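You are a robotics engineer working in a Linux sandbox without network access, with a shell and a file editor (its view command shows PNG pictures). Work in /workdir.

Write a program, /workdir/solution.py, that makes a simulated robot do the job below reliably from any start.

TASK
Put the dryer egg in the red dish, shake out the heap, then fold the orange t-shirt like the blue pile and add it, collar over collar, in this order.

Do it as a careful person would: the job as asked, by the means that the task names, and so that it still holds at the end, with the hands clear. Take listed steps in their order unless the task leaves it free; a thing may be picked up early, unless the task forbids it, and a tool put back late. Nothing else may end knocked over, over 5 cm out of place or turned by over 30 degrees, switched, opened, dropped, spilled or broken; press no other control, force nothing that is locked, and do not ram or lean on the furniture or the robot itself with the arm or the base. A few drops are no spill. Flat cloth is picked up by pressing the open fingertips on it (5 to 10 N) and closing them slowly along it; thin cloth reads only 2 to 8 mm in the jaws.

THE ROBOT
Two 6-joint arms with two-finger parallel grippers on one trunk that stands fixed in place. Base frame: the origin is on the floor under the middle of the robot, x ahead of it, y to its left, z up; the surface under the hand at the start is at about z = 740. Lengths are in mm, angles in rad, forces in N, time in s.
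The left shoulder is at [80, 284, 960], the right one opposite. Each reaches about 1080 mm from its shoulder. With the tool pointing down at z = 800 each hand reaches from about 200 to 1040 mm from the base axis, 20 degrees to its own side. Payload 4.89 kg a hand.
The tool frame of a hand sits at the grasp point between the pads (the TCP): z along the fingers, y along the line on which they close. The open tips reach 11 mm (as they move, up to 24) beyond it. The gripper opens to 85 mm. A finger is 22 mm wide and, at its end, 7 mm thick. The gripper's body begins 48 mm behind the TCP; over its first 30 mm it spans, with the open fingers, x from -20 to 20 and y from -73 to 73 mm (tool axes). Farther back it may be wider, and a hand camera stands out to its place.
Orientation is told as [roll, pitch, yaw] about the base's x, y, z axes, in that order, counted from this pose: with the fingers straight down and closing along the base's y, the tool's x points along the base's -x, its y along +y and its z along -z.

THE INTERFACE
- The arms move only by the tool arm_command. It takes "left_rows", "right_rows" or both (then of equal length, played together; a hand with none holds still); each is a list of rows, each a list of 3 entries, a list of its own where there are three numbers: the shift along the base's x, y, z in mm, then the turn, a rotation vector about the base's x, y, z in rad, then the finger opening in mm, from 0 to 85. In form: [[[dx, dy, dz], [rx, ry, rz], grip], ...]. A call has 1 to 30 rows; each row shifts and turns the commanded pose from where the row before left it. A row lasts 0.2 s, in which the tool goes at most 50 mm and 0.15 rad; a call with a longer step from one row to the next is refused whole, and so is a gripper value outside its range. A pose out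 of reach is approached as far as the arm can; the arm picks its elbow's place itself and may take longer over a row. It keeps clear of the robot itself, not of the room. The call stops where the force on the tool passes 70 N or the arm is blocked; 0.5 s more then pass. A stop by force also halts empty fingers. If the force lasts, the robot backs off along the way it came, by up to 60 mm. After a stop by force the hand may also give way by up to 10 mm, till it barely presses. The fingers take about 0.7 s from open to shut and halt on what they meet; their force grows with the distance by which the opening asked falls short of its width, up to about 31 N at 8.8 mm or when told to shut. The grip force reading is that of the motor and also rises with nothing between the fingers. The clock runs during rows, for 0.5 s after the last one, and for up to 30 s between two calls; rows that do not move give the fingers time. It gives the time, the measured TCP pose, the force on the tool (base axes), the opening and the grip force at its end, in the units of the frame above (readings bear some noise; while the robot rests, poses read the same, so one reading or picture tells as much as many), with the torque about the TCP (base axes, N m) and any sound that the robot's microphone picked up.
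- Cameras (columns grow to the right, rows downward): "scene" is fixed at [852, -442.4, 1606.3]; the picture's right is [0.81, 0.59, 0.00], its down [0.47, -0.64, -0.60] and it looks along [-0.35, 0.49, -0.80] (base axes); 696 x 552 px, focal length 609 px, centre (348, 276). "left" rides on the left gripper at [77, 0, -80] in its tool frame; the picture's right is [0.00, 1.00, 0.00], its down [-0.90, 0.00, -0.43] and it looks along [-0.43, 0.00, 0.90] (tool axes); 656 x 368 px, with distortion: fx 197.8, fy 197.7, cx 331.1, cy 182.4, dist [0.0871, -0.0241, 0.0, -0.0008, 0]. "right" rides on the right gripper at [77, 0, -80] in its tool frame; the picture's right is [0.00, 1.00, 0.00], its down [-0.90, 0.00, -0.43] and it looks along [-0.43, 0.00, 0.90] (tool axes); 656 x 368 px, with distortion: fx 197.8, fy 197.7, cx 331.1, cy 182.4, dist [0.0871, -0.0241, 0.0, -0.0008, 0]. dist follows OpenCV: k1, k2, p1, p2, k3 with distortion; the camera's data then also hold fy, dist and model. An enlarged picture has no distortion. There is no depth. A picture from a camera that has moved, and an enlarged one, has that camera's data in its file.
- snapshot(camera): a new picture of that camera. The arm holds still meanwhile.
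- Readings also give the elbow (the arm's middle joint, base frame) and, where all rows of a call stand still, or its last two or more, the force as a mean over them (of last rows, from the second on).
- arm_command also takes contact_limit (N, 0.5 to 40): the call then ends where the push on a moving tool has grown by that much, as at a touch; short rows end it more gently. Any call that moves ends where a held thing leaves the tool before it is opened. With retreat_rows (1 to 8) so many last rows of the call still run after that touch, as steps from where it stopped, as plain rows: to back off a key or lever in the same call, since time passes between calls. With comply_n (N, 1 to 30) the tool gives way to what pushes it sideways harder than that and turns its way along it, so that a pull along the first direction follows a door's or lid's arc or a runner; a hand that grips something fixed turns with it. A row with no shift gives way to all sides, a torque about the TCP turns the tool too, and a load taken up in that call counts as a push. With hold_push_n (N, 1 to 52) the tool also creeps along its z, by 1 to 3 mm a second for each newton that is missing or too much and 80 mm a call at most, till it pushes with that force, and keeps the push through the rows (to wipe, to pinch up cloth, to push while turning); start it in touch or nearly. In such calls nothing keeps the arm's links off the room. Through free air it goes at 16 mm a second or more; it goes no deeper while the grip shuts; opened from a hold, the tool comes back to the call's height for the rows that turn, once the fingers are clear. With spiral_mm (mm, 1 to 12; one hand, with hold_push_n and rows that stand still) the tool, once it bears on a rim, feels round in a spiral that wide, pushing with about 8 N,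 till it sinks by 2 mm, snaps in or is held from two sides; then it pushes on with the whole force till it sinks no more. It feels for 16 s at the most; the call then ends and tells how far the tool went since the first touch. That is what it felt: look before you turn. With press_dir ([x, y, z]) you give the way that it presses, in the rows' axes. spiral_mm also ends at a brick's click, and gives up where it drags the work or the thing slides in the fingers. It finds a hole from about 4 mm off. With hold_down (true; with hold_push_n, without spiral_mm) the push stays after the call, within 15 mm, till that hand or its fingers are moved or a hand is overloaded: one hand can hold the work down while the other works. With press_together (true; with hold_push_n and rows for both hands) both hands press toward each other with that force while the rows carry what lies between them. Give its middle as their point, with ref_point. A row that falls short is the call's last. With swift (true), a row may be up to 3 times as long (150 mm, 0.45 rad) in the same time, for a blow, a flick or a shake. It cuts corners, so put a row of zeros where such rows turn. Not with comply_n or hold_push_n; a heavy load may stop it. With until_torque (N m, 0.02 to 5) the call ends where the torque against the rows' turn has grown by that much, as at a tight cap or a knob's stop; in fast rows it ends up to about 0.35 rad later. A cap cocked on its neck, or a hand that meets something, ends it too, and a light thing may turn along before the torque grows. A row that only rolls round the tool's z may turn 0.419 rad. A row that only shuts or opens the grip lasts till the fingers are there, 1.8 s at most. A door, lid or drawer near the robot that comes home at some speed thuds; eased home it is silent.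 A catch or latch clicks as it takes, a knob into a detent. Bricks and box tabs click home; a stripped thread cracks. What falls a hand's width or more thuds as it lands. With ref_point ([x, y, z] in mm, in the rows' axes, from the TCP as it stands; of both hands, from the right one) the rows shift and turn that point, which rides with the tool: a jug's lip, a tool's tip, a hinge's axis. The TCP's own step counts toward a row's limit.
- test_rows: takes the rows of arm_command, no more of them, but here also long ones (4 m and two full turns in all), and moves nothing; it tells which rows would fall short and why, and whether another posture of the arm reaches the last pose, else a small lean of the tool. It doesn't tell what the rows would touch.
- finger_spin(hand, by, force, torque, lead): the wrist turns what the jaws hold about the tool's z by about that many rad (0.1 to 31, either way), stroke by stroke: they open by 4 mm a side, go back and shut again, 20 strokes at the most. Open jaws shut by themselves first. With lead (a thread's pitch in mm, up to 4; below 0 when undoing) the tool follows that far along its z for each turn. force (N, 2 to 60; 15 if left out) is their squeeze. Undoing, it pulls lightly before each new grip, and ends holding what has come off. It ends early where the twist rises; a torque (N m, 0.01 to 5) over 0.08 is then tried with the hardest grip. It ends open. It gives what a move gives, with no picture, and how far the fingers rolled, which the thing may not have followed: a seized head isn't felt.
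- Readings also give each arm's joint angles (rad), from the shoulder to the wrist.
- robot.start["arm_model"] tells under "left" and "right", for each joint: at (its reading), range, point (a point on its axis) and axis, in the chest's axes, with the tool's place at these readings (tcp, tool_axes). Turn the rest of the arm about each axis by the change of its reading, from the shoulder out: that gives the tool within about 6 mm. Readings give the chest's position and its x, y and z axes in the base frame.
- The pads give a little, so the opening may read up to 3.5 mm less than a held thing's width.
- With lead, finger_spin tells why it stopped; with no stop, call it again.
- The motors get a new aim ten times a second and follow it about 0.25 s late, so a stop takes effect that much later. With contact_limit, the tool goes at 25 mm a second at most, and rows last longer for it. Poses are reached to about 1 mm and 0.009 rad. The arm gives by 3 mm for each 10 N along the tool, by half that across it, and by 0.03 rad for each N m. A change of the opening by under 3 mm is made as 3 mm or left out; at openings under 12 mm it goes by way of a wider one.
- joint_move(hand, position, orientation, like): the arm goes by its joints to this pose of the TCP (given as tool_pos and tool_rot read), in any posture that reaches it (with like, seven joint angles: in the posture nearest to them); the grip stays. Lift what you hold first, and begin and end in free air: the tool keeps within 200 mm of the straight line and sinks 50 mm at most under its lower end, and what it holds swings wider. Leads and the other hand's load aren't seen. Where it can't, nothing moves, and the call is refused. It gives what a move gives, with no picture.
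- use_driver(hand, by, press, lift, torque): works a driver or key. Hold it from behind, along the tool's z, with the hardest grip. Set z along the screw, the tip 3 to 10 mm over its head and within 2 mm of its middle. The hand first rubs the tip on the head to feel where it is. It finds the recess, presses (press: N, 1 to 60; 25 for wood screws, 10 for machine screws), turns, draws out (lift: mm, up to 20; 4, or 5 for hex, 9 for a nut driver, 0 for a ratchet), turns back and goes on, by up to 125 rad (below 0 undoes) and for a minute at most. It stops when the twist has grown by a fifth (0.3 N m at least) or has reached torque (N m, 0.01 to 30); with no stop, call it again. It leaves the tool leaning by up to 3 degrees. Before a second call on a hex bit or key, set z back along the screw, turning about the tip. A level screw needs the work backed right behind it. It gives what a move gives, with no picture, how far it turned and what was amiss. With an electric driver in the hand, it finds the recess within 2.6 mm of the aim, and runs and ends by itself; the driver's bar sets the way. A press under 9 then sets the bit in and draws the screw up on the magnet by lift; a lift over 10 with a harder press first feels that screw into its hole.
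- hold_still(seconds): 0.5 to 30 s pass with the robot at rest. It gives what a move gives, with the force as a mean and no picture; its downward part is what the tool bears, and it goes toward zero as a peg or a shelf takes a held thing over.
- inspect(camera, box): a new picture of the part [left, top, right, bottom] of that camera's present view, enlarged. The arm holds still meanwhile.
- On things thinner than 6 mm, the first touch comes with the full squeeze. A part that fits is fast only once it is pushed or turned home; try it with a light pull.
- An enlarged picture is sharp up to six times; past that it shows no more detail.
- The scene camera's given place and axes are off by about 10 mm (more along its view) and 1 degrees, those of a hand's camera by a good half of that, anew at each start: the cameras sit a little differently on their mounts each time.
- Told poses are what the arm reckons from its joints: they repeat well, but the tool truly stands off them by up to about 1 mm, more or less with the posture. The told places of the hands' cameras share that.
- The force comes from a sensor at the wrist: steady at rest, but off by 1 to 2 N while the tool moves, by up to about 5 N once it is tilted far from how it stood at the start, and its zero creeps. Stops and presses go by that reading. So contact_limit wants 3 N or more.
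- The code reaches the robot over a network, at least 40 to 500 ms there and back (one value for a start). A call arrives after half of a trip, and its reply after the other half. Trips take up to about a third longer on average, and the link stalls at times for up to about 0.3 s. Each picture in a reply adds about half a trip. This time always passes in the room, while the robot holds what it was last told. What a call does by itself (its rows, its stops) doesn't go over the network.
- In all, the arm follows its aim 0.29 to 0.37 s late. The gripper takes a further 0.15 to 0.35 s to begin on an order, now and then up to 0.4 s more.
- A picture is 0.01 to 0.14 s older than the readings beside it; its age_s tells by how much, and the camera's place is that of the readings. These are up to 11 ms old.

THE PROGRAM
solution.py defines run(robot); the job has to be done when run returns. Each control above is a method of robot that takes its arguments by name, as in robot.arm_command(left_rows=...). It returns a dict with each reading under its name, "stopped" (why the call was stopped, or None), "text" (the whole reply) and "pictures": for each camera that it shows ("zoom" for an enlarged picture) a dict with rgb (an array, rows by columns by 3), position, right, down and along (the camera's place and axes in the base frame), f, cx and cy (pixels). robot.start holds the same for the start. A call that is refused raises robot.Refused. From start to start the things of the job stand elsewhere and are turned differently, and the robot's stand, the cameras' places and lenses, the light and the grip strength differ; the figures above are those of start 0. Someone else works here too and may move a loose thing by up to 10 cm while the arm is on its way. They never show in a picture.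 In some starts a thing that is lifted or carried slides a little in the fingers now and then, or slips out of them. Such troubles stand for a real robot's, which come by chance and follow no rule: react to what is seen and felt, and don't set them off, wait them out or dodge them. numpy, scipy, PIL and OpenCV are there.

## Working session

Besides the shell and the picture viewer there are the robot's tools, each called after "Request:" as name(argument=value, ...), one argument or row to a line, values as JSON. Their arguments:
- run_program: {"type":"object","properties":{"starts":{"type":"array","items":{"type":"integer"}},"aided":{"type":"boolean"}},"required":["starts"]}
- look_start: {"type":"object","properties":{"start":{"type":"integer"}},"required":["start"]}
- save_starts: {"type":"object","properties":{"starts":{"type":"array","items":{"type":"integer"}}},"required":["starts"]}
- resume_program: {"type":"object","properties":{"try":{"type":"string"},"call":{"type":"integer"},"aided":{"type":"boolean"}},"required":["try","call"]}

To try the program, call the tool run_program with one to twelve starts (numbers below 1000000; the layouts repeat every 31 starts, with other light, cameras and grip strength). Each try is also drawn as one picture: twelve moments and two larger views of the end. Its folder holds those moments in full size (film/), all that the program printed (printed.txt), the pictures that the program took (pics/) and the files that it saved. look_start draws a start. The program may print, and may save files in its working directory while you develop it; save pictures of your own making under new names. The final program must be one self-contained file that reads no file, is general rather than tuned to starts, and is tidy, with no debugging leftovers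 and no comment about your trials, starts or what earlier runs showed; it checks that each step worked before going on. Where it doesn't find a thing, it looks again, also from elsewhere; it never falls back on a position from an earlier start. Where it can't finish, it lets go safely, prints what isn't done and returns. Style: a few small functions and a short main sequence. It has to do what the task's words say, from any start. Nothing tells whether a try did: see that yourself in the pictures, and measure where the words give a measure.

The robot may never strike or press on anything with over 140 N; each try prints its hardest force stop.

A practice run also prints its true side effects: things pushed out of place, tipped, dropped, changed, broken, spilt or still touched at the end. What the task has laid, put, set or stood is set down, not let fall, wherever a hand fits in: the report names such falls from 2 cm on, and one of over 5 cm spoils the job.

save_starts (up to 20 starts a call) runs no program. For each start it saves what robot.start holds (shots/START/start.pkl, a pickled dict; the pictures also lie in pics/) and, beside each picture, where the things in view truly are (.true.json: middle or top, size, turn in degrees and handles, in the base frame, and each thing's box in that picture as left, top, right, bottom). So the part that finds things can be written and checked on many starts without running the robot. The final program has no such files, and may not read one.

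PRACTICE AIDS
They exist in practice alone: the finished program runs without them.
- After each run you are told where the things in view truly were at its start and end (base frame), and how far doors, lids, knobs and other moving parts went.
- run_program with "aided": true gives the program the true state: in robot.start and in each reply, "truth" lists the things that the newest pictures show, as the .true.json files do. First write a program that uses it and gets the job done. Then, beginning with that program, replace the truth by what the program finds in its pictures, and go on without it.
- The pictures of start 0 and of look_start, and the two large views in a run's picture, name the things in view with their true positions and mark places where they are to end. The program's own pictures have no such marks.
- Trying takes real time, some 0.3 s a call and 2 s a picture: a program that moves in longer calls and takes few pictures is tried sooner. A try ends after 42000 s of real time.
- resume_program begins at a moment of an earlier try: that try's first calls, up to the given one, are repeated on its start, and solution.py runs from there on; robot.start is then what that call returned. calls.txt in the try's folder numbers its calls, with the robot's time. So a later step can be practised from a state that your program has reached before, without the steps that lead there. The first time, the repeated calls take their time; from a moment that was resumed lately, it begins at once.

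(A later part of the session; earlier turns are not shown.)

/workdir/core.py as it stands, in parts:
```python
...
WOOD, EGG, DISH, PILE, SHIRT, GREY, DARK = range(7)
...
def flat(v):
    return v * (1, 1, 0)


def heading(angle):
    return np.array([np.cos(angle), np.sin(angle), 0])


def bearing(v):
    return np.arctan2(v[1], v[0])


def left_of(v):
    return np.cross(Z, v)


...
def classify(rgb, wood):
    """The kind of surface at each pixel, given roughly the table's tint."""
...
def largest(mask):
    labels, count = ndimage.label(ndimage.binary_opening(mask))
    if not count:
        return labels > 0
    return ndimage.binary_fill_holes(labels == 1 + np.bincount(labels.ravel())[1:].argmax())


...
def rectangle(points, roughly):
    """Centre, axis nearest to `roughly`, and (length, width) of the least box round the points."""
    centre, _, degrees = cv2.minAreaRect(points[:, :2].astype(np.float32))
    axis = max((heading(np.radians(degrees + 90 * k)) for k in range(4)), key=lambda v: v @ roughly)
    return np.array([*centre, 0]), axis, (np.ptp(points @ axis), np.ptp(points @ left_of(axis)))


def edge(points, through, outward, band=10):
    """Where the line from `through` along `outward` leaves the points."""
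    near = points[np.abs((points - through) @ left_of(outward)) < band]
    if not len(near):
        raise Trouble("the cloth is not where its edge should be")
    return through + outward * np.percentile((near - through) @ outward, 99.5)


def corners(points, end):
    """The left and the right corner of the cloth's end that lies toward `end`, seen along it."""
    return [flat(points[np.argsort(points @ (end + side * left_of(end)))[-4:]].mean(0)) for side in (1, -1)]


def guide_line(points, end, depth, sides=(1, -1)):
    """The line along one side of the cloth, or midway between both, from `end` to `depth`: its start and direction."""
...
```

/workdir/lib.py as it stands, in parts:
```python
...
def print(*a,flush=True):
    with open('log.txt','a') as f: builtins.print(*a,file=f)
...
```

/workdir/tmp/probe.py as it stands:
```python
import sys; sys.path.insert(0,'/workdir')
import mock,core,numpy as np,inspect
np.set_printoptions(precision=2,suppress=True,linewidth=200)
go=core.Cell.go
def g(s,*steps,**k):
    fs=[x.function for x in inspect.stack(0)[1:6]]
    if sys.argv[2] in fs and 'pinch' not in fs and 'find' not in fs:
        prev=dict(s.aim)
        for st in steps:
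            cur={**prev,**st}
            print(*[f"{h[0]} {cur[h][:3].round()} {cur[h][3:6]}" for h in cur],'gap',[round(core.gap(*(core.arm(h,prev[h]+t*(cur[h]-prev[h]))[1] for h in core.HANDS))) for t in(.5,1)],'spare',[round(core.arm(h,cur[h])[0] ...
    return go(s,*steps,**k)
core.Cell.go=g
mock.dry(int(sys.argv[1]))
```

```bash
cd /workdir && for s in 163 155 151; do echo == $s; python tmp/probe.py $s fold 2>&1 | cut -c1-220 | head -22; done
```

```text
== 163
l [918. 212.  26.] [0. 0. 0.] r [621. 259.  73.] [0.  0.2 0.1] gap [7, 36] spare [41, 92]
l [918. 186.  37.] [0.  0.2 0. ] r [621. 186. 103.] [0.  0.2 0. ] gap [47, 66] spare [21, 121]
l [918. 160.  31.] [0.  0.3 0.1] r [621. 113.  70.] [0.  0.3 0. ] gap [99, 95] spare [26, 206]
l [918. 156.  10.] [0.  0.4 0.2] r [621.  78.   8.] [0.  0.5 0. ] gap [93, 94] spare [36, 256]
l [918. 149.  10.] [0.  0.4 0.2] r [621.  71.   8.] [0.  0.5 0. ] gap [95, 95] spare [33, 260]
l [918. 142.  10.] [0.  0.4 0.2] r [621.  64.   8.] [0.  0.5 0. ] gap [95, 96] spare [31, 264]
l [918. 136.  10.] [0.  0.4 0.2] r [621.  58.   8.] [0.  0.5 0. ] gap [96, 96] spare [28, 268]
l [918. 136.  10.] [0.  0.4 0.2] r [621.  58.   8.] [0.  0.5 0. ] gap [96, 96] spare [28, 268]
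l [913. 125.  77.] [0.  0.4 0.2] r [621.  46.  75.] [0.  0.5 0. ] gap [95, 94] spare [23, 270]
l [620. -99.  86.] [ 0. -0.  0.] r [918. -53.  41.] [0.  0.1 0.2] gap [55, 63] spare [151, 43]
l [620. -13. 122.] [ 0.  -0.2  0. ] r [918. -13.  59.] [ 0.  -0.   0.3] gap [56, 53] spare [226, 31]
l [620.  73.  85.] [ 0.  -0.3  0. ] r [918.  27.  50.] [ 0.  -0.1  0.4] gap [51, 55] spare [302, 39]
l [620. 118.  12.] [ 0.  -0.5  0. ] r [918.  40.  18.] [ 0.  -0.2  0.5] gap [60, 68] spare [307, 34]
l [620. 125.  12.] [ 0.  -0.5  0. ] r [918.  47.  18.] [ 0.  -0.2  0.5] gap [68, 69] spare [305, 30]
l [620. 131.  12.] [ 0.  -0.5  0. ] r [918.  53.  18.] [ 0.  -0.2  0.5] gap [69, 69] spare [303, 26]
l [620. 138.  12.] [ 0.  -0.5  0. ] r [918.  60.  18.] [ 0.  -0.2  0.5] gap [70, 70] spare [301, 23]
l [620. 138.  12.] [ 0.  -0.5  0. ] r [918.  60.  18.] [ 0.  -0.2  0.5] gap [70, 70] spare [301, 23]
l [620. 150.  79.] [ 0.  -0.5  0. ] r [905.  65.  84.] [ 0.  -0.2  0.5] gap [69, 68] spare [298, 29]
l [390. 153.  11.] [-1.6  0.   0. ] r [390.  -3.  11.] [1.6 0.  0. ] gap [66, 66] spare [145, 252]
l [473. 153. 134.] [-1.6  0.   0. ] r [473.  -3. 134.] [1.6 0.  0. ] gap [66, 66] spare [212, 307]
l [598. 153. 191.] [-1.6 -0.1  0. ] r [598.  -3. 191.] [1.6 0.1 0. ] gap [66, 66] spare [246, 175]
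l [723. 153. 131.] [-1.6 -0.2  0. ] r [723.  -3. 131.] [1.6 0.2 0. ] gap [66, 66] spare [127, 65]
== 155
l [918. 191.  26.] [0. 0. 0.] r [621. 237.  73.] [0.  0.2 0.1] gap [10, 38] spare [36, 109]
l [918. 165.  38.] [0.  0.1 0.1] r [621. 165. 103.] [0.  0.2 0. ] gap [63, 84] spare [42, 136]
l [918. 139.  32.] [0.  0.3 0.2] r [621.  92.  70.] [0.  0.3 0. ] gap [77, 75] spare [44, 219]
l [918. 135.  10.] [0.  0.4 0.2] r [621.  57.   8.] [0.  0.5 0. ] gap [85, 97] spare [27, 268]
l [918. 128.  10.] [0.  0.4 0.2] r [621.  50.   8.] [0.  0.5 0. ] gap [98, 98] spare [24, 272]
l [918. 121.  10.] [0.  0.4 0.2] r [621.  43.   8.] [0.  0.5 0. ] gap [98, 98] spare [21, 276]
l [918. 115.  10.] [0.  0.4 0.2] r [621.  37.   8.] [0.  0.5 0. ] gap [99, 99] spare [18, 279]
l [918. 115.  10.] [0.  0.4 0.2] r [621.  37.   8.] [0.  0.5 0. ] gap [99, 99] spare [18, 279]
l [913. 104.  78.] [0.  0.4 0.3] r [621.  25.  75.] [0.  0.5 0. ] gap [90, 82] spare [40, 281]
l [ 620. -121.   86.] [ 0. -0.  0.] r [918. -74.  40.] [0.  0.  0.1] gap [46, 66] spare [137, 25]
l [620. -34. 122.] [ 0.  -0.2  0. ] r [918. -34.  59.] [ 0.  -0.   0.3] gap [65, 51] spare [214, 41]
l [620.  52.  85.] [ 0.  -0.3  0. ] r [918.   5.  50.] [ 0.  -0.2  0.4] gap [55, 64] spare [293, 28]
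l [620.  97.  12.] [ 0.  -0.5  0. ] r [918.  19.  17.] [ 0.  -0.3  0.4] gap [73, 81] spare [314, 25]
l [620. 104.  12.] [ 0.  -0.5  0. ] r [918.  26.  17.] [ 0.  -0.3  0.4] gap [81, 82] spare [311, 21]
l [620. 110.  12.] [ 0.  -0.5  0. ] r [918.  32.  17.] [ 0.  -0.3  0.4] gap [82, 82] spare [309, 17]
l [620. 117.  12.] [ 0.  -0.5  0. ] r [918.  39.  17.] [ 0.  -0.3  0.4] gap [82, 83] spare [307, 13]
l [620. 117.  12.] [ 0.  -0.5  0. ] r [918.  39.  17.] [ 0.  -0.3  0.4] gap [83, 83] spare [307, 13]
l [620. 129.  79.] [ 0.  -0.5  0. ] r [907.  45.  84.] [ 0.  -0.2  0.5] gap [73, 65] spare [304, 39]
l [394. 132.  10.] [-1.6  0.   0. ] r [394. -24.  10.] [1.6 0.  0. ] gap [66, 66] spare [161, 238]
l [476. 132. 131.] [-1.6  0.   0. ] r [476. -24. 131.] [1.6 0.  0. ] gap [66, 66] spare [226, 294]
l [598. 132. 188.] [-1.6 -0.1  0. ] r [598. -24. 188.] [1.6 0.1 0. ] gap [66, 66] spare [239, 188]
l [720. 132. 129.] [-1.6 -0.2  0. ] r [720. -24. 129.] [1.6 0.2 0. ] gap [66, 66] spare [122, 78]
== 151
l [918. 270.  27.] [ 0.  -0.   0.1] r [621. 317.  73.] [0.  0.2 0.1] gap [10, 44] spare [81, 46]
l [918. 245.  37.] [0.  0.2 0. ] r [621. 245. 103.] [0.  0.2 0. ] gap [49, 50] spare [38, 79]
l [918. 219.  30.] [0.  0.3 0. ] r [621. 172.  70.] [0.  0.3 0. ] gap [78, 106] spare [19, 167]
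l [918. 215.   9.] [0.  0.5 0.1] r [621. 137.   8.] [0.  0.5 0. ] gap [110, 108] spare [33, 221]
l [918. 208.   9.] [0.  0.5 0.1] r [621. 130.   8.] [0.  0.5 0. ] gap [108, 109] spare [30, 225]
l [918. 201.   9.] [0.  0.5 0.1] r [621. 123.   8.] [0.  0.5 0. ] gap [109, 109] spare [28, 229]
l [918. 195.   9.] [0.  0.5 0.1] r [621. 117.   8.] [0.  0.5 0. ] gap [109, 110] spare [25, 233]
l [918. 195.   9.] [0.  0.5 0.1] r [621. 117.   8.] [0.  0.5 0. ] gap [110, 110] spare [25, 233]
l [915. 183.  77.] [0.  0.5 0.2] r [621. 105.  75.] [0.  0.5 0. ] gap [99, 89] spare [45, 237]
l [620. -41.  86.] [ 0. -0.  0.] r [918.   6.  42.] [0.  0.1 0.3] gap [54, 47] spare [190, 42]
l [620.  46. 122.] [ 0.  -0.2  0. ] r [918.  46.  60.] [0.  0.  0.4] gap [44, 46] spare [257, 26]
l [620. 132.  85.] [ 0.  -0.3  0. ] r [918.  85.  51.] [ 0.  -0.   0.5] gap [49, 48] spare [315, 28]
l [620. 177.  12.] [ 0.  -0.5  0. ] r [918.  99.  19.] [ 0.  -0.1  0.7] gap [50, 58] spare [292, 35]
l [620. 184.  12.] [ 0.  -0.5  0. ] r [918. 106.  19.] [ 0.  -0.1  0.7] gap [58, 59] spare [291, 31]
l [620. 190.  12.] [ 0.  -0.5  0. ] r [918. 112.  19.] [ 0.  -0.1  0.7] gap [59, 59] spare [290, 27]
l [620. 197.  12.] [ 0.  -0.5  0. ] r [918. 119.  19.] [ 0.  -0.1  0.7] gap [59, 60] spare [289, 23]
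l [620. 197.  12.] [ 0.  -0.5  0. ] r [918. 119.  19.] [ 0.  -0.1  0.7] gap [60, 60] spare [289, 23]
l [620. 209.  79.] [ 0.  -0.5  0. ] r [902. 120.  83.] [ 0.  -0.1  0.7] gap [61, 62] spare [287, 36]
l [394. 212.  10.] [-1.6  0.   0. ] r [394.  56.  10.] [1.6 0.  0. ] gap [66, 66] spare [114, 301]
l [476. 212. 131.] [-1.6  0.   0. ] r [476.  56. 131.] [1.6 0.  0. ] gap [66, 66] spare [185, 270]
l [598. 212. 188.] [-1.6 -0.1  0. ] r [598.  56. 188.] [1.6 0.1 0. ] gap [66, 66] spare [268, 142]
l [720. 212. 129.] [-1.6 -0.2  0. ] r [720.  56. 129.] [1.6 0.2 0. ] gap [66, 66] spare [147, 38]
```

```bash
cd /workdir && python relief.py '019_start155,019_start157,019_start180,019_start165' bundle,end 330 4
```

```text
019_start155 bundle h 20/28/44 sd 5.4 216x185 fill 0.93
019_start155 end h 16/26/38 sd 5.5 218x189 fill 0.91 F-8 N+12 L+12 R-0 +7d
019_start157 bundle h 18/26/39 sd 6.0 218x193 fill 0.92
019_start157 end h 18/26/34 sd 5.0 212x198 fill 0.92 F-16 N+4 L+11 R+6 +0d
019_start165 bundle h 18/28/34 sd 4.8 217x192 fill 0.94
019_start165 end h 16/24/34 sd 5.2 226x187 fill 0.87 F-8 N+8 L+5 R-0 +1d
019_start180 bundle h 16/26/39 sd 6.4 226x191 fill 0.93
019_start180 end h 16/24/32 sd 4.9 220x200 fill 0.89 F-16 N+10 L+14 R+2 +1d
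```

View /workdir/tmp/v.png

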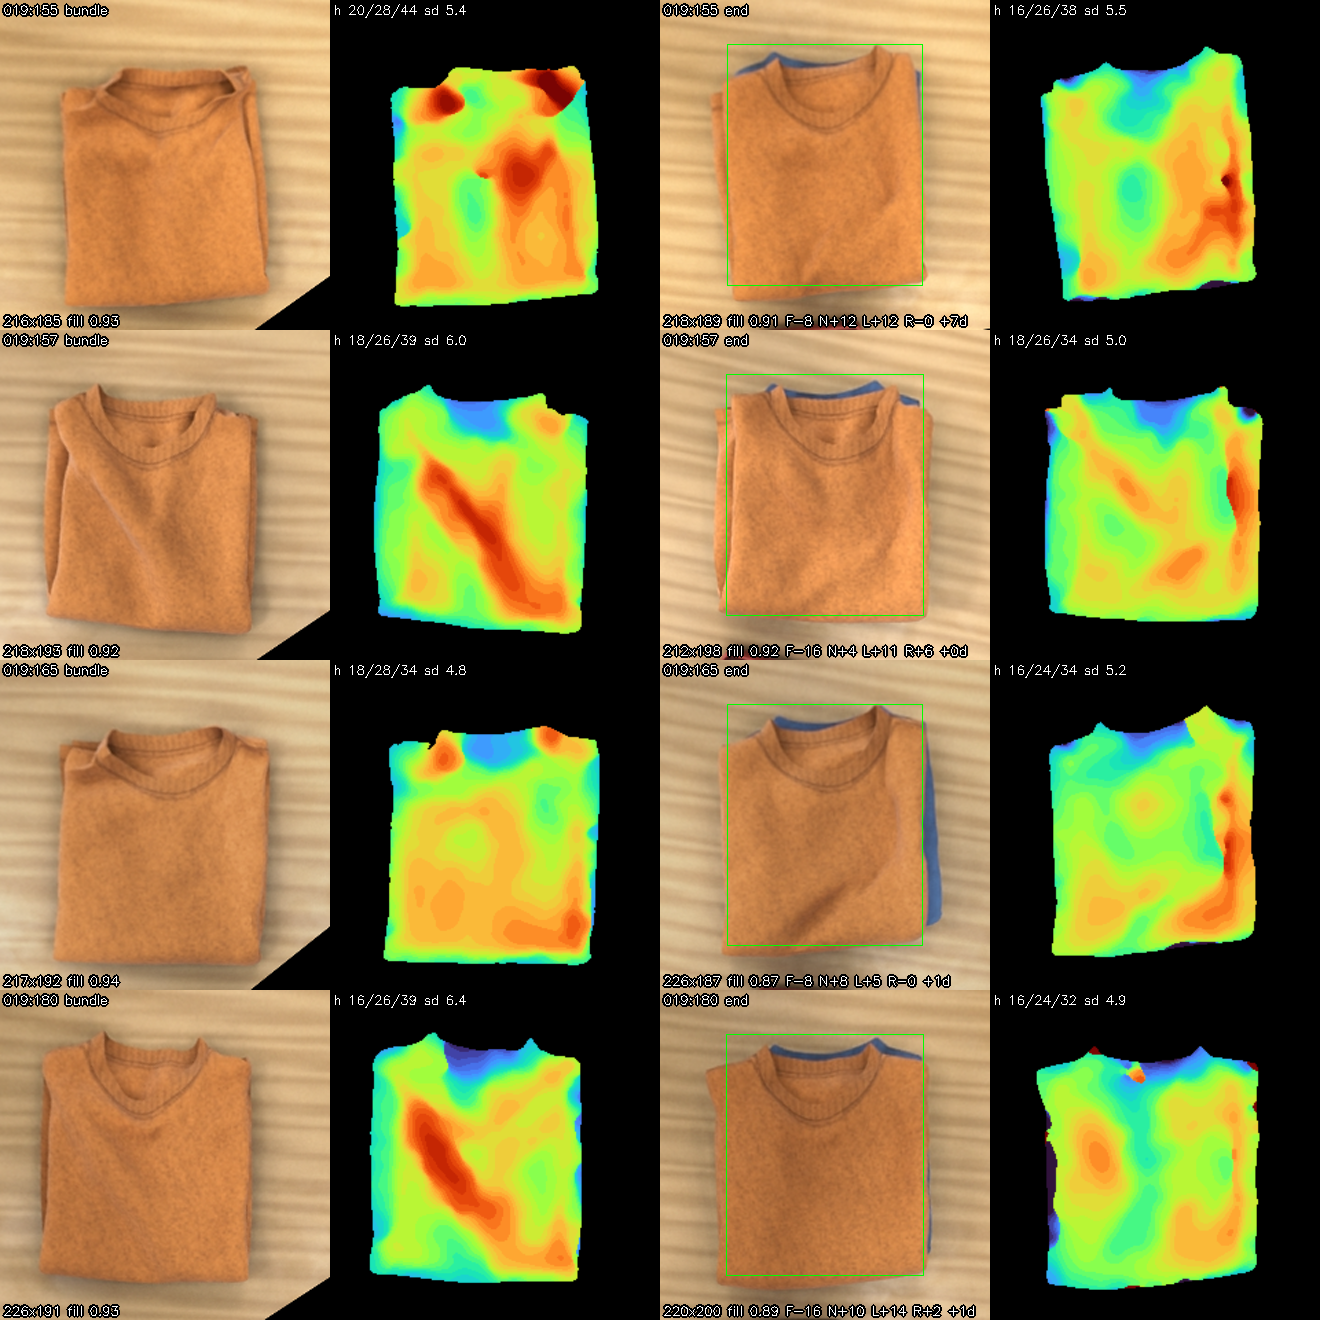

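```bash
cd /workdir && for s in 155 157 165 180 164; do echo == $s; grep "shirt {" runs/019_start$s/log.txt | tail -1 | cut -c1-400; grep "^pile" runs/019_start$s/log.txt; done; ls runs/019_start180 | head -50 | tr '\n' ' '; python - <<'E'
import json,numpy as np
for k in range(31):
    T={t['name']:t for c in('scene','left','right') for t in json.load(open(f'/workdir/shots/{k}/pics/000_{c}.true.json'))['things']}
    sh=T['orange t-shirt']; B,A=np.array(sh['own_corners'][2:])
    print(k,round(np.degrees(np.arctan2(*(A-B)[1::-1]))),end='; ')
print(); print({n:{k:v for k,v in t.items() if k!='box'} for n,t in T.items()})
E
```

```text
== 155
145    shirt {'centre': [772, -294, 795], 'corners': [[691, -383, 796], [895, -359, 797], [853, -178, 779], [669, -211, 792]], 'top_z': 823.0, 'own_corners': [[858, -230, 795], [868, -301, 795], [790, -363, 790], [789, -329, 800]], 'lies_open': 0.27, 'neck': [884, -288, 783]}
pile [ 790.4 -290.2    0. ] 2.3613741397857666 (np.float64(218.77283044155843), np.float64(177.98275535957706))
== 157
147    shirt {'centre': [646, -387, 795], 'corners': [[567, -491, 796], [749, -462, 795], [725, -268, 783], [541, -304, 794]], 'top_z': 820.0, 'own_corners': [[730, -310, 794], [737, -398, 792], [666, -449, 790], [673, -319, 790]], 'lies_open': 0.27, 'neck': [750, -376, 789]}
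pile [ 660.9 -383.1    0. ] 9.56009578704834 (np.float64(218.9583721479168), np.float64(178.28904001121793))
== 165
140    shirt {'centre': [701, -283, 793], 'corners': [[632, -386, 794], [818, -359, 805], [784, -178, 775], [593, -208, 804]], 'top_z': 824.0, 'own_corners': [[785, -206, 791], [788, -290, 791], [736, -270, 789], [711, -314, 796]], 'lies_open': 0.27, 'neck': [809, -274, 785]}
pile [ 717.9 -284.1    0. ] 7.125016689300537 (np.float64(218.79727225160855), np.float64(177.7417744445288))
== 180
144    shirt {'centre': [783, -411, 794], 'corners': [[699, -510, 798], [884, -502, 796], [870, -306, 801], [678, -321, 788]], 'top_z': 817.0, 'own_corners': [[868, -344, 791], [865, -429, 792], [841, -462, 793], [822, -359, 790]], 'lies_open': 0.28, 'neck': [888, -405, 783]}
pile [ 798.6 -416.3    0. ] 2.337306022644043 (np.float64(219.79658068027913), np.float64(178.78990785564008))
== 164
140    shirt {'centre': [731, -396, 795], 'corners': [[643, -483, 805], [824, -502, 786], [832, -311, 776], [641, -305, 811]], 'top_z': 823.0, 'own_corners': [[823, -349, 791], [811, -421, 790], [734, -398, 809], [710, -393, 800]], 'lies_open': 0.28, 'neck': [840, -406, 783]}
pile [ 743.5 -406.4    0. ] -2.862403869628889 (np.float64(218.57695111555176), np.float64(177.02885073485328))
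calls.txt cell_bundle.pkl cell_flat.pkl cell_strip.pkl film film.png log.txt pics pile.pkl printed.txt relief_bundle.pkl relief_end.pkl relief_strip.pkl solution.py top_01_survey_0.pkl top_02_survey_0.pkl top_03_survey_0.pkl top_04_survey_0.pkl top_05_put_egg_in_dish_2.pkl top_06_put_egg_in_dish_1.pkl top_07_egg_is_in_dish_2.pkl top_08_egg_is_in_dish_1.pkl top_09_choose_work_area_2.pkl top_10_choose_work_area_3.pkl top_11_draw_out_4.pkl top_12_shake_out_4.pkl top_13_pull_flat_4.pkl top_14_fold_side_4.pkl top_15_fold_side_4.pkl top_16_fold_in_half_4.pkl top_17_drift_0.pkl top_18_add_to_pile_3.pkl top_19_add_to_pile_4.pkl top_20_end_4.pkl 0 132; 1 168; 2 95; 3 127; 4 115; 5 124; 6 104; 7 109; 8 122; 9 106; 10 113; 11 91; 12 104; 13 123; 14 137; 15 100; 16 107; 17 122; 18 139; 19 120; 20 116; 21 122; 22 98; 23 112; 24 102; 25 93; 26 91; 27 106; 28 132; 29 139; 30 103; 
{'dryer egg': {'name': 'dryer egg', 'centre': [562.0, -223.0, 761.0], 'size': [46.0, 46.0, 59.0], 'yaw': 135.0, 'tilt': 97, 'foot_top_z': [726.0, 797.0]}, 'egg dish': {'name': 'egg dish', 'top': [587.0, -420.0, 745.0], 'size': [94.0, 94.0], 'yaw': -96.0}, 'orange t-shirt': {'name': 'orange t-shirt', 'centre': [807.0, 209.0, 770.0], 'corners': [[855.0, 92.0, 742.0], [908.0, 238.0, 741.0], [726.0, 304.0, 759.0], [716.0, 206.0, 814.0]], 'top_z': 840.0, 'own_corners': [[773.0, 204.0, 748.0], [797.0, 193.0, 741.0], [846.0, 113.0, 741.0], [801.0, 312.0, 742.0]], 'lies_open': 0.21, 'neck': [853.0, 217.0, 742.0]}, 'folded blue t-shirt': {'name': 'folded blue t-shirt', 'centre': [805.0, -407.0, 750.0], 'size': [189.0, 229.0, 21.0], 'yaw': -79.0, 'tilt': 0, 'foot_top_z': [738.0, 762.0]}, 'red dish': {'name': 'red dish', 'centre': [587.0, -420.0, 755.0], 'size': [100.0, 100.0, 30.0], 'yaw': -96.0, 'tilt': 0, 'foot_top_z':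 [740.0, 770.0]}}
```

```bash
cd /workdir && cat > tmp/stats.py <<'E'
import sys,glob,re,pickle; sys.path.insert(0,'/workdir')
from core import *
def pts(f,kind=SHIRT):
    o,step,rgb=pickle.load(open(f,'rb')); m=largest(ndimage.binary_closing(classify(rgb,np.array([.19,.31]))==kind,iterations=2))
    v,u=np.nonzero(m); return o-v[:,None]*step*X-u[:,None]*step*Y,step
def notch(P,end):
    c,ax,size=rectangle(P,end); tip=(P@ax).max(); return tip-edge(P,flat(P.mean(0)),ax,8)@ax
runs=sorted([r for p in sys.argv[1].split(',') for r in glob.glob('runs/'+p)],key=lambda f:[int(x) for x in re.findall(r'\d+',f)])
for r in runs:
    S=int(r.split('start')[1]); ah=heading(np.pi/4) if S%31==1 else X; out=[r[5:].replace('start','')]
    for nm,k,kind in(('fold_side',0,4),('fold_in_half',0,4),('add_to_pile',-1,4),('add_to_pile',-1,3)):
        F=sorted(glob.glob(f'{r}/top_*_{nm}_{kind}.pkl'))
        if not F: continue
        P,st=pts(F[k],kind); c,ax,size=rectangle(P,ah); A=len(P)*st*st
        if nm=='fold_side':
            hem,ax=guide_line(P,ah,200); d=(P-hem)@left_of(ax); cs=corners(P,ah)
            out.append(f'flat A{A/1000:.0f} L{np.ptp(P@ax):.0f} l{d.max():.0f} r{-d.min():.0f} hem{np.linalg.norm(cs[0]-cs[1]):.0f} {np.degrees(bearing(ax)-bearing(ah)):+.0f}d')
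        else: out.append(f'{size[0]:.0f}x{size[1]:.0f} f{A/size[0]/size[1]:.2f} n{notch(P,ah):.0f}/{notch(P,-ah):.0f}')
    print(' | '.join(out))
E
python tmp/stats.py '016_*,018_*,019_*'
```

```text
016_93
016_94
016_95
016_96
016_100
016_102
016_107
016_111
016_115
016_119
016_120
016_123
018_125 | flat A140 L419 l252 r227 hem302 +1d | 437x199 f0.91 n11/9 | 235x201 f0.89 n16/1 | 225x180 f0.93 n13/1
018_127 | flat A138 L415 l254 r216 hem305 +1d | 438x187 f0.93 n3/14 | 229x199 f0.89 n11/1 | 218x178 f0.93 n12/1
018_128
018_130 | flat A138 L421 l246 r211 hem312 +2d | 438x188 f0.93 n6/15 | 220x194 f0.91 n11/1 | 218x177 f0.92 n12/1
018_131 | flat A139 L418 l250 r216 hem305 +1d | 446x187 f0.92 n9/20 | 230x202 f0.89 n13/1 | 219x178 f0.93 n12/1
018_132 | flat A137 L414 l249 r217 hem303 -0d | 437x189 f0.92 n5/16 | 234x187 f0.90 n20/2 | 217x176 f0.92 n11/1
018_138 | flat A138 L408 l251 r220 hem308 -1d | 429x189 f0.96 n4/7 | 230x194 f0.91 n12/1 | 219x179 f0.92 n12/1
018_140 | flat A144 L437 l256 r221 hem310 +0d | 442x202 f0.93 n7/14 | 237x219 f0.89 n13/1 | 221x180 f0.93 n12/2
018_142 | flat A138 L426 l253 r215 hem308 -1d | 438x178 f0.93 n4/14 | 216x189 f0.92 n10/2 | 218x177 f0.92 n12/1
018_146 | flat A138 L419 l249 r211 hem303 +1d | 424x195 f0.94 n4/6 | 232x206 f0.89 n7/2 | 221x179 f0.93 n12/1
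018_148 | flat A137 L419 l250 r209 hem303 +1d | 439x195 f0.93 n7/15 | 233x206 f0.90 n15/1 | 220x180 f0.92 n12/1
018_150 | flat A133 L410 l245 r206 hem305 +1d | 438x191 f0.92 n6/19 | 224x199 f0.90 n14/1 | 220x179 f0.92 n12/1
019_155 | flat A144 L434 l256 r231 hem306 +0d | 445x181 f0.92 n10/14 | 213x183 f0.93 n5/1 | 219x178 f0.93 n11/1
019_157 | flat A141 L420 l247 r222 hem308 -0d | 435x186 f0.93 n3/13 | 215x191 f0.92 n12/1 | 219x178 f0.93 n12/1
019_159 | flat A145 L437 l256 r224 hem311 +1d | 443x183 f0.93 n8/16 | 219x192 f0.93 n12/2 | 220x179 f0.93 n12/1
019_161 | flat A145 L436 l250 r228 hem308 +2d | 442x180 f0.94 n6/15 | 216x180 f0.92 n12/1 | 219x178 f0.92 n12/1
019_163 | flat A143 L436 l252 r218 hem305 +1d | 441x194 f0.94 n7/13
019_164 | flat A139 L416 l246 r222 hem299 +1d | 436x186 f0.94 n6/15 | 218x187 f0.94 n8/3 | 219x177 f0.93 n12/1
019_165 | flat A140 L419 l244 r220 hem306 +2d | 442x188 f0.94 n6/17 | 214x189 f0.94 n8/2 | 219x178 f0.93 n12/1
019_166 | flat A140 L427 l244 r221 hem309 +3d | 439x192 f0.92 n5/15 | 220x193 f0.91 n12/1 | 219x178 f0.93 n12/1
019_168 | flat A140 L422 l245 r221 hem302 +2d | 441x190 f0.90 n8/13 | 216x197 f0.90 n14/2 | 218x177 f0.92 n12/1
019_171 | flat A144 L435 l250 r230 hem314 +0d | 441x186 f0.96 n4/15 | 228x199 f0.88 n18/1 | 220x180 f0.92 n12/1
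019_174 | flat A138 L433 l251 r210 hem307 +2d | 439x187 f0.92 n7/16
019_180 | flat A137 L426 l238 r217 hem311 -0d | 440x195 f0.93 n9/10 | 224x189 f0.92 n16/1 | 220x179 f0.92 n12/1
```

```bash
cd /workdir && grep -n "fold_in_half\|back_off" runs/018_start142/log.txt | cut -c1-260 | head -24; cat runs/018_start142/printed.txt; grep -l "left the tool\|slip\|leaves" runs/*/log.txt | head
```

```text
91:102 [214.3|1118] travel<photograph<find<fold_in_half<P L[ 331  578 1065] r[0.0, 0.0, -0.8] w30.0 F[ 0.2  0.5 -0.3] R[ 472  -61 1258] r[0.0, 0.0, 0.71] w84.7 F[ 0.   0.  -0.1] 
93:104 [218.5|1122] travel<pinch<fold<fold_in_half<P L[291  67 892] r[0.0, 0.01, -1.58] w48.0 F[-0.4  0.4 -0.3] R[308 -77 893] r[0.0, 0.0, 1.56] w48.0 F[0.1 0.6 0.4] 
94:105 [220.1|1126] pinch<fold<fold_in_half<P L[292  67 787] r[0.0, 0.0, -1.58] w48.0 F[0.2 0.3 0.3] R[308 -76 789] r[0.0, 0.0, 1.56] w48.0 F[0.2 0.1 0.6] 
95:106 [221.4|1140] pinch<fold<fold_in_half<P L[292  67 765] r[0.01, 0.0, -1.58] w48.5 F[0.5 1.3 8. ] R[309 -76 765] r[-0.0, 0.0, 1.56] w48.5 F[-0.2 -0.4  6.1] 
96:107 [227.4|1246] pinch<fold<fold_in_half<P L[294  66 768] r[0.01, -0.0, -1.58] w7.2 F[ 4.3  0.2 16.1] R[310 -76 768] r[-0.0, -0.0, 1.56] w4.1 F[ 1.6  0.7 11.5] 
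97:108 [229.0|1274] fold<fold_in_half<P L[351  66 860] r[0.0, 0.0, -1.59] w0.0 F[ 0.   0.1 -0.5] R[362 -77 852] r[0.0, 0.0, 1.56] w3.6 F[-0.9  0.6 -0.1] stopped in row 4 (left hand): the held thing left the tool; the commanded pose is now the measured one
98:109 [233.3|1339] back_off<P R[362 -77 778] r[0.0, 0.0, 1.56] w3.6 F[-0.4 -0.3  3.1] stopped in row 2 (right hand): the force on the tool changed by as much as was asked; the commanded pose now lies on the row's line, as far along as the tool got
99:110 [235.1|1364] let_go<back_off<P L[351  66 860] r[0.0, 0.0, -1.59] w55.9 F[-0.2  0.1 -0.2] R[362 -77 777] r[0.0, 0.0, 1.56] w56.4 F[0.1 0.1 0.2] 
100:111 [236.4|1378] let_go<back_off<P L[351  66 931] r[0.0, 0.0, -1.59] w55.9 F[ 0.2 -0.1 -0.2] R[362 -78 846] r[0.0, 0.0, 1.56] w56.4 F[ 0.1  0.6 -0.3] 
101:112 [240.0|1383] travel<photograph<find<fold_in_half<P L[ 329  580 1063] r[0.0, -0.0, -0.8] w55.9 F[-0.3  0.3 -0.2] R[ 478  -24 1255] r[0.0, 0.0, 0.76] w85.2 F[-0.2  0.5 -0.1] 
103:114 [244.2|1387] travel<pinch<fold<fold_in_half<P L[304  60 891] r[0.0, 0.01, -1.57] w48.0 F[-0.1  0.3 -0.3] R[307 -86 891] r[0.0, -0.0, 1.57] w48.5 F[-0.1  0.1  0.6] 
104:115 [245.8|1391] pinch<fold<fold_in_half<P L[304  60 786] r[-0.0, 0.0, -1.57] w48.0 F[0.1 0.5 0.2] R[308 -86 785] r[0.0, -0.0, 1.57] w48.5 F[0.2 0.3 0.5] 
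105:116 [247.1|1407] pinch<fold<fold_in_half<P L[305  60 764] r[0.01, 0.0, -1.57] w48.7 F[0.5 1.  8.6] R[309 -86 764] r[-0.01, -0.0, 1.57] w49.2 F[ 1.5 -0.4 10.1] 
106:117 [248.2|1423] pinch<fold<fold_in_half<P L[305  60 764] r[0.01, 0.0, -1.57] w48.7 F[0.7 1.2 8.6] R[308 -86 764] r[-0.01, -0.0, 1.57] w49.2 F[ 1.1 -0.9  9.6] 
107:118 [249.4|1439] pinch<fold<fold_in_half<P L[304  60 765] r[0.01, 0.0, -1.57] w48.5 F[0.3 1.  7.6] R[308 -86 764] r[-0.01, -0.0, 1.57] w48.7 F[ 0.4 -0.8  7.7] 
108:119 [251.8|1478] pinch<fold<fold_in_half<P L[306  59 767] r[0.01, -0.0, -1.57] w4.3 F[ 1.4  0.1 15.3] R[310 -85 768] r[-0.01, -0.0, 1.57] w4.1 F[ 1.3  0.4 15.6] 
109:120 [256.2|1529] fold<fold_in_half<P L[691  60 778] r[-0.35, 0.0, -1.57] w4.1 F[ 0.  -0.2  2.2] R[688 -86 778] r[0.35, 0.0, 1.57] w4.1 F[-1.1  0.2  1.5] 
110:121 [258.0|1545] let_go<fold<fold_in_half<P L[710  60 778] r[-0.35, 0.0, -1.57] w40.1 F[ 0.2 -0.3  0.7] R[708 -86 777] r[0.35, 0.0, 1.57] w40.1 F[-1.   0.3 -0.4] 
111:122 [259.4|1554] let_go<fold<fold_in_half<P L[719  60 846] r[-0.35, 0.0, -1.57] w40.1 F[ 0.1 -0.3  0.7] R[717 -86 846] r[0.35, 0.0, 1.57] w40.1 F[-0.7  0.3 -0.8] 
fold_in_half: stopped in row 4 (left hand): the held thing left the tool; the commanded pose is now the measured one
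runs/011_start167/log.txt
runs/011_start74/log.txt
runs/013_start74/log.txt
runs/018_start128/log.txt
runs/018_start142/log.txt
```

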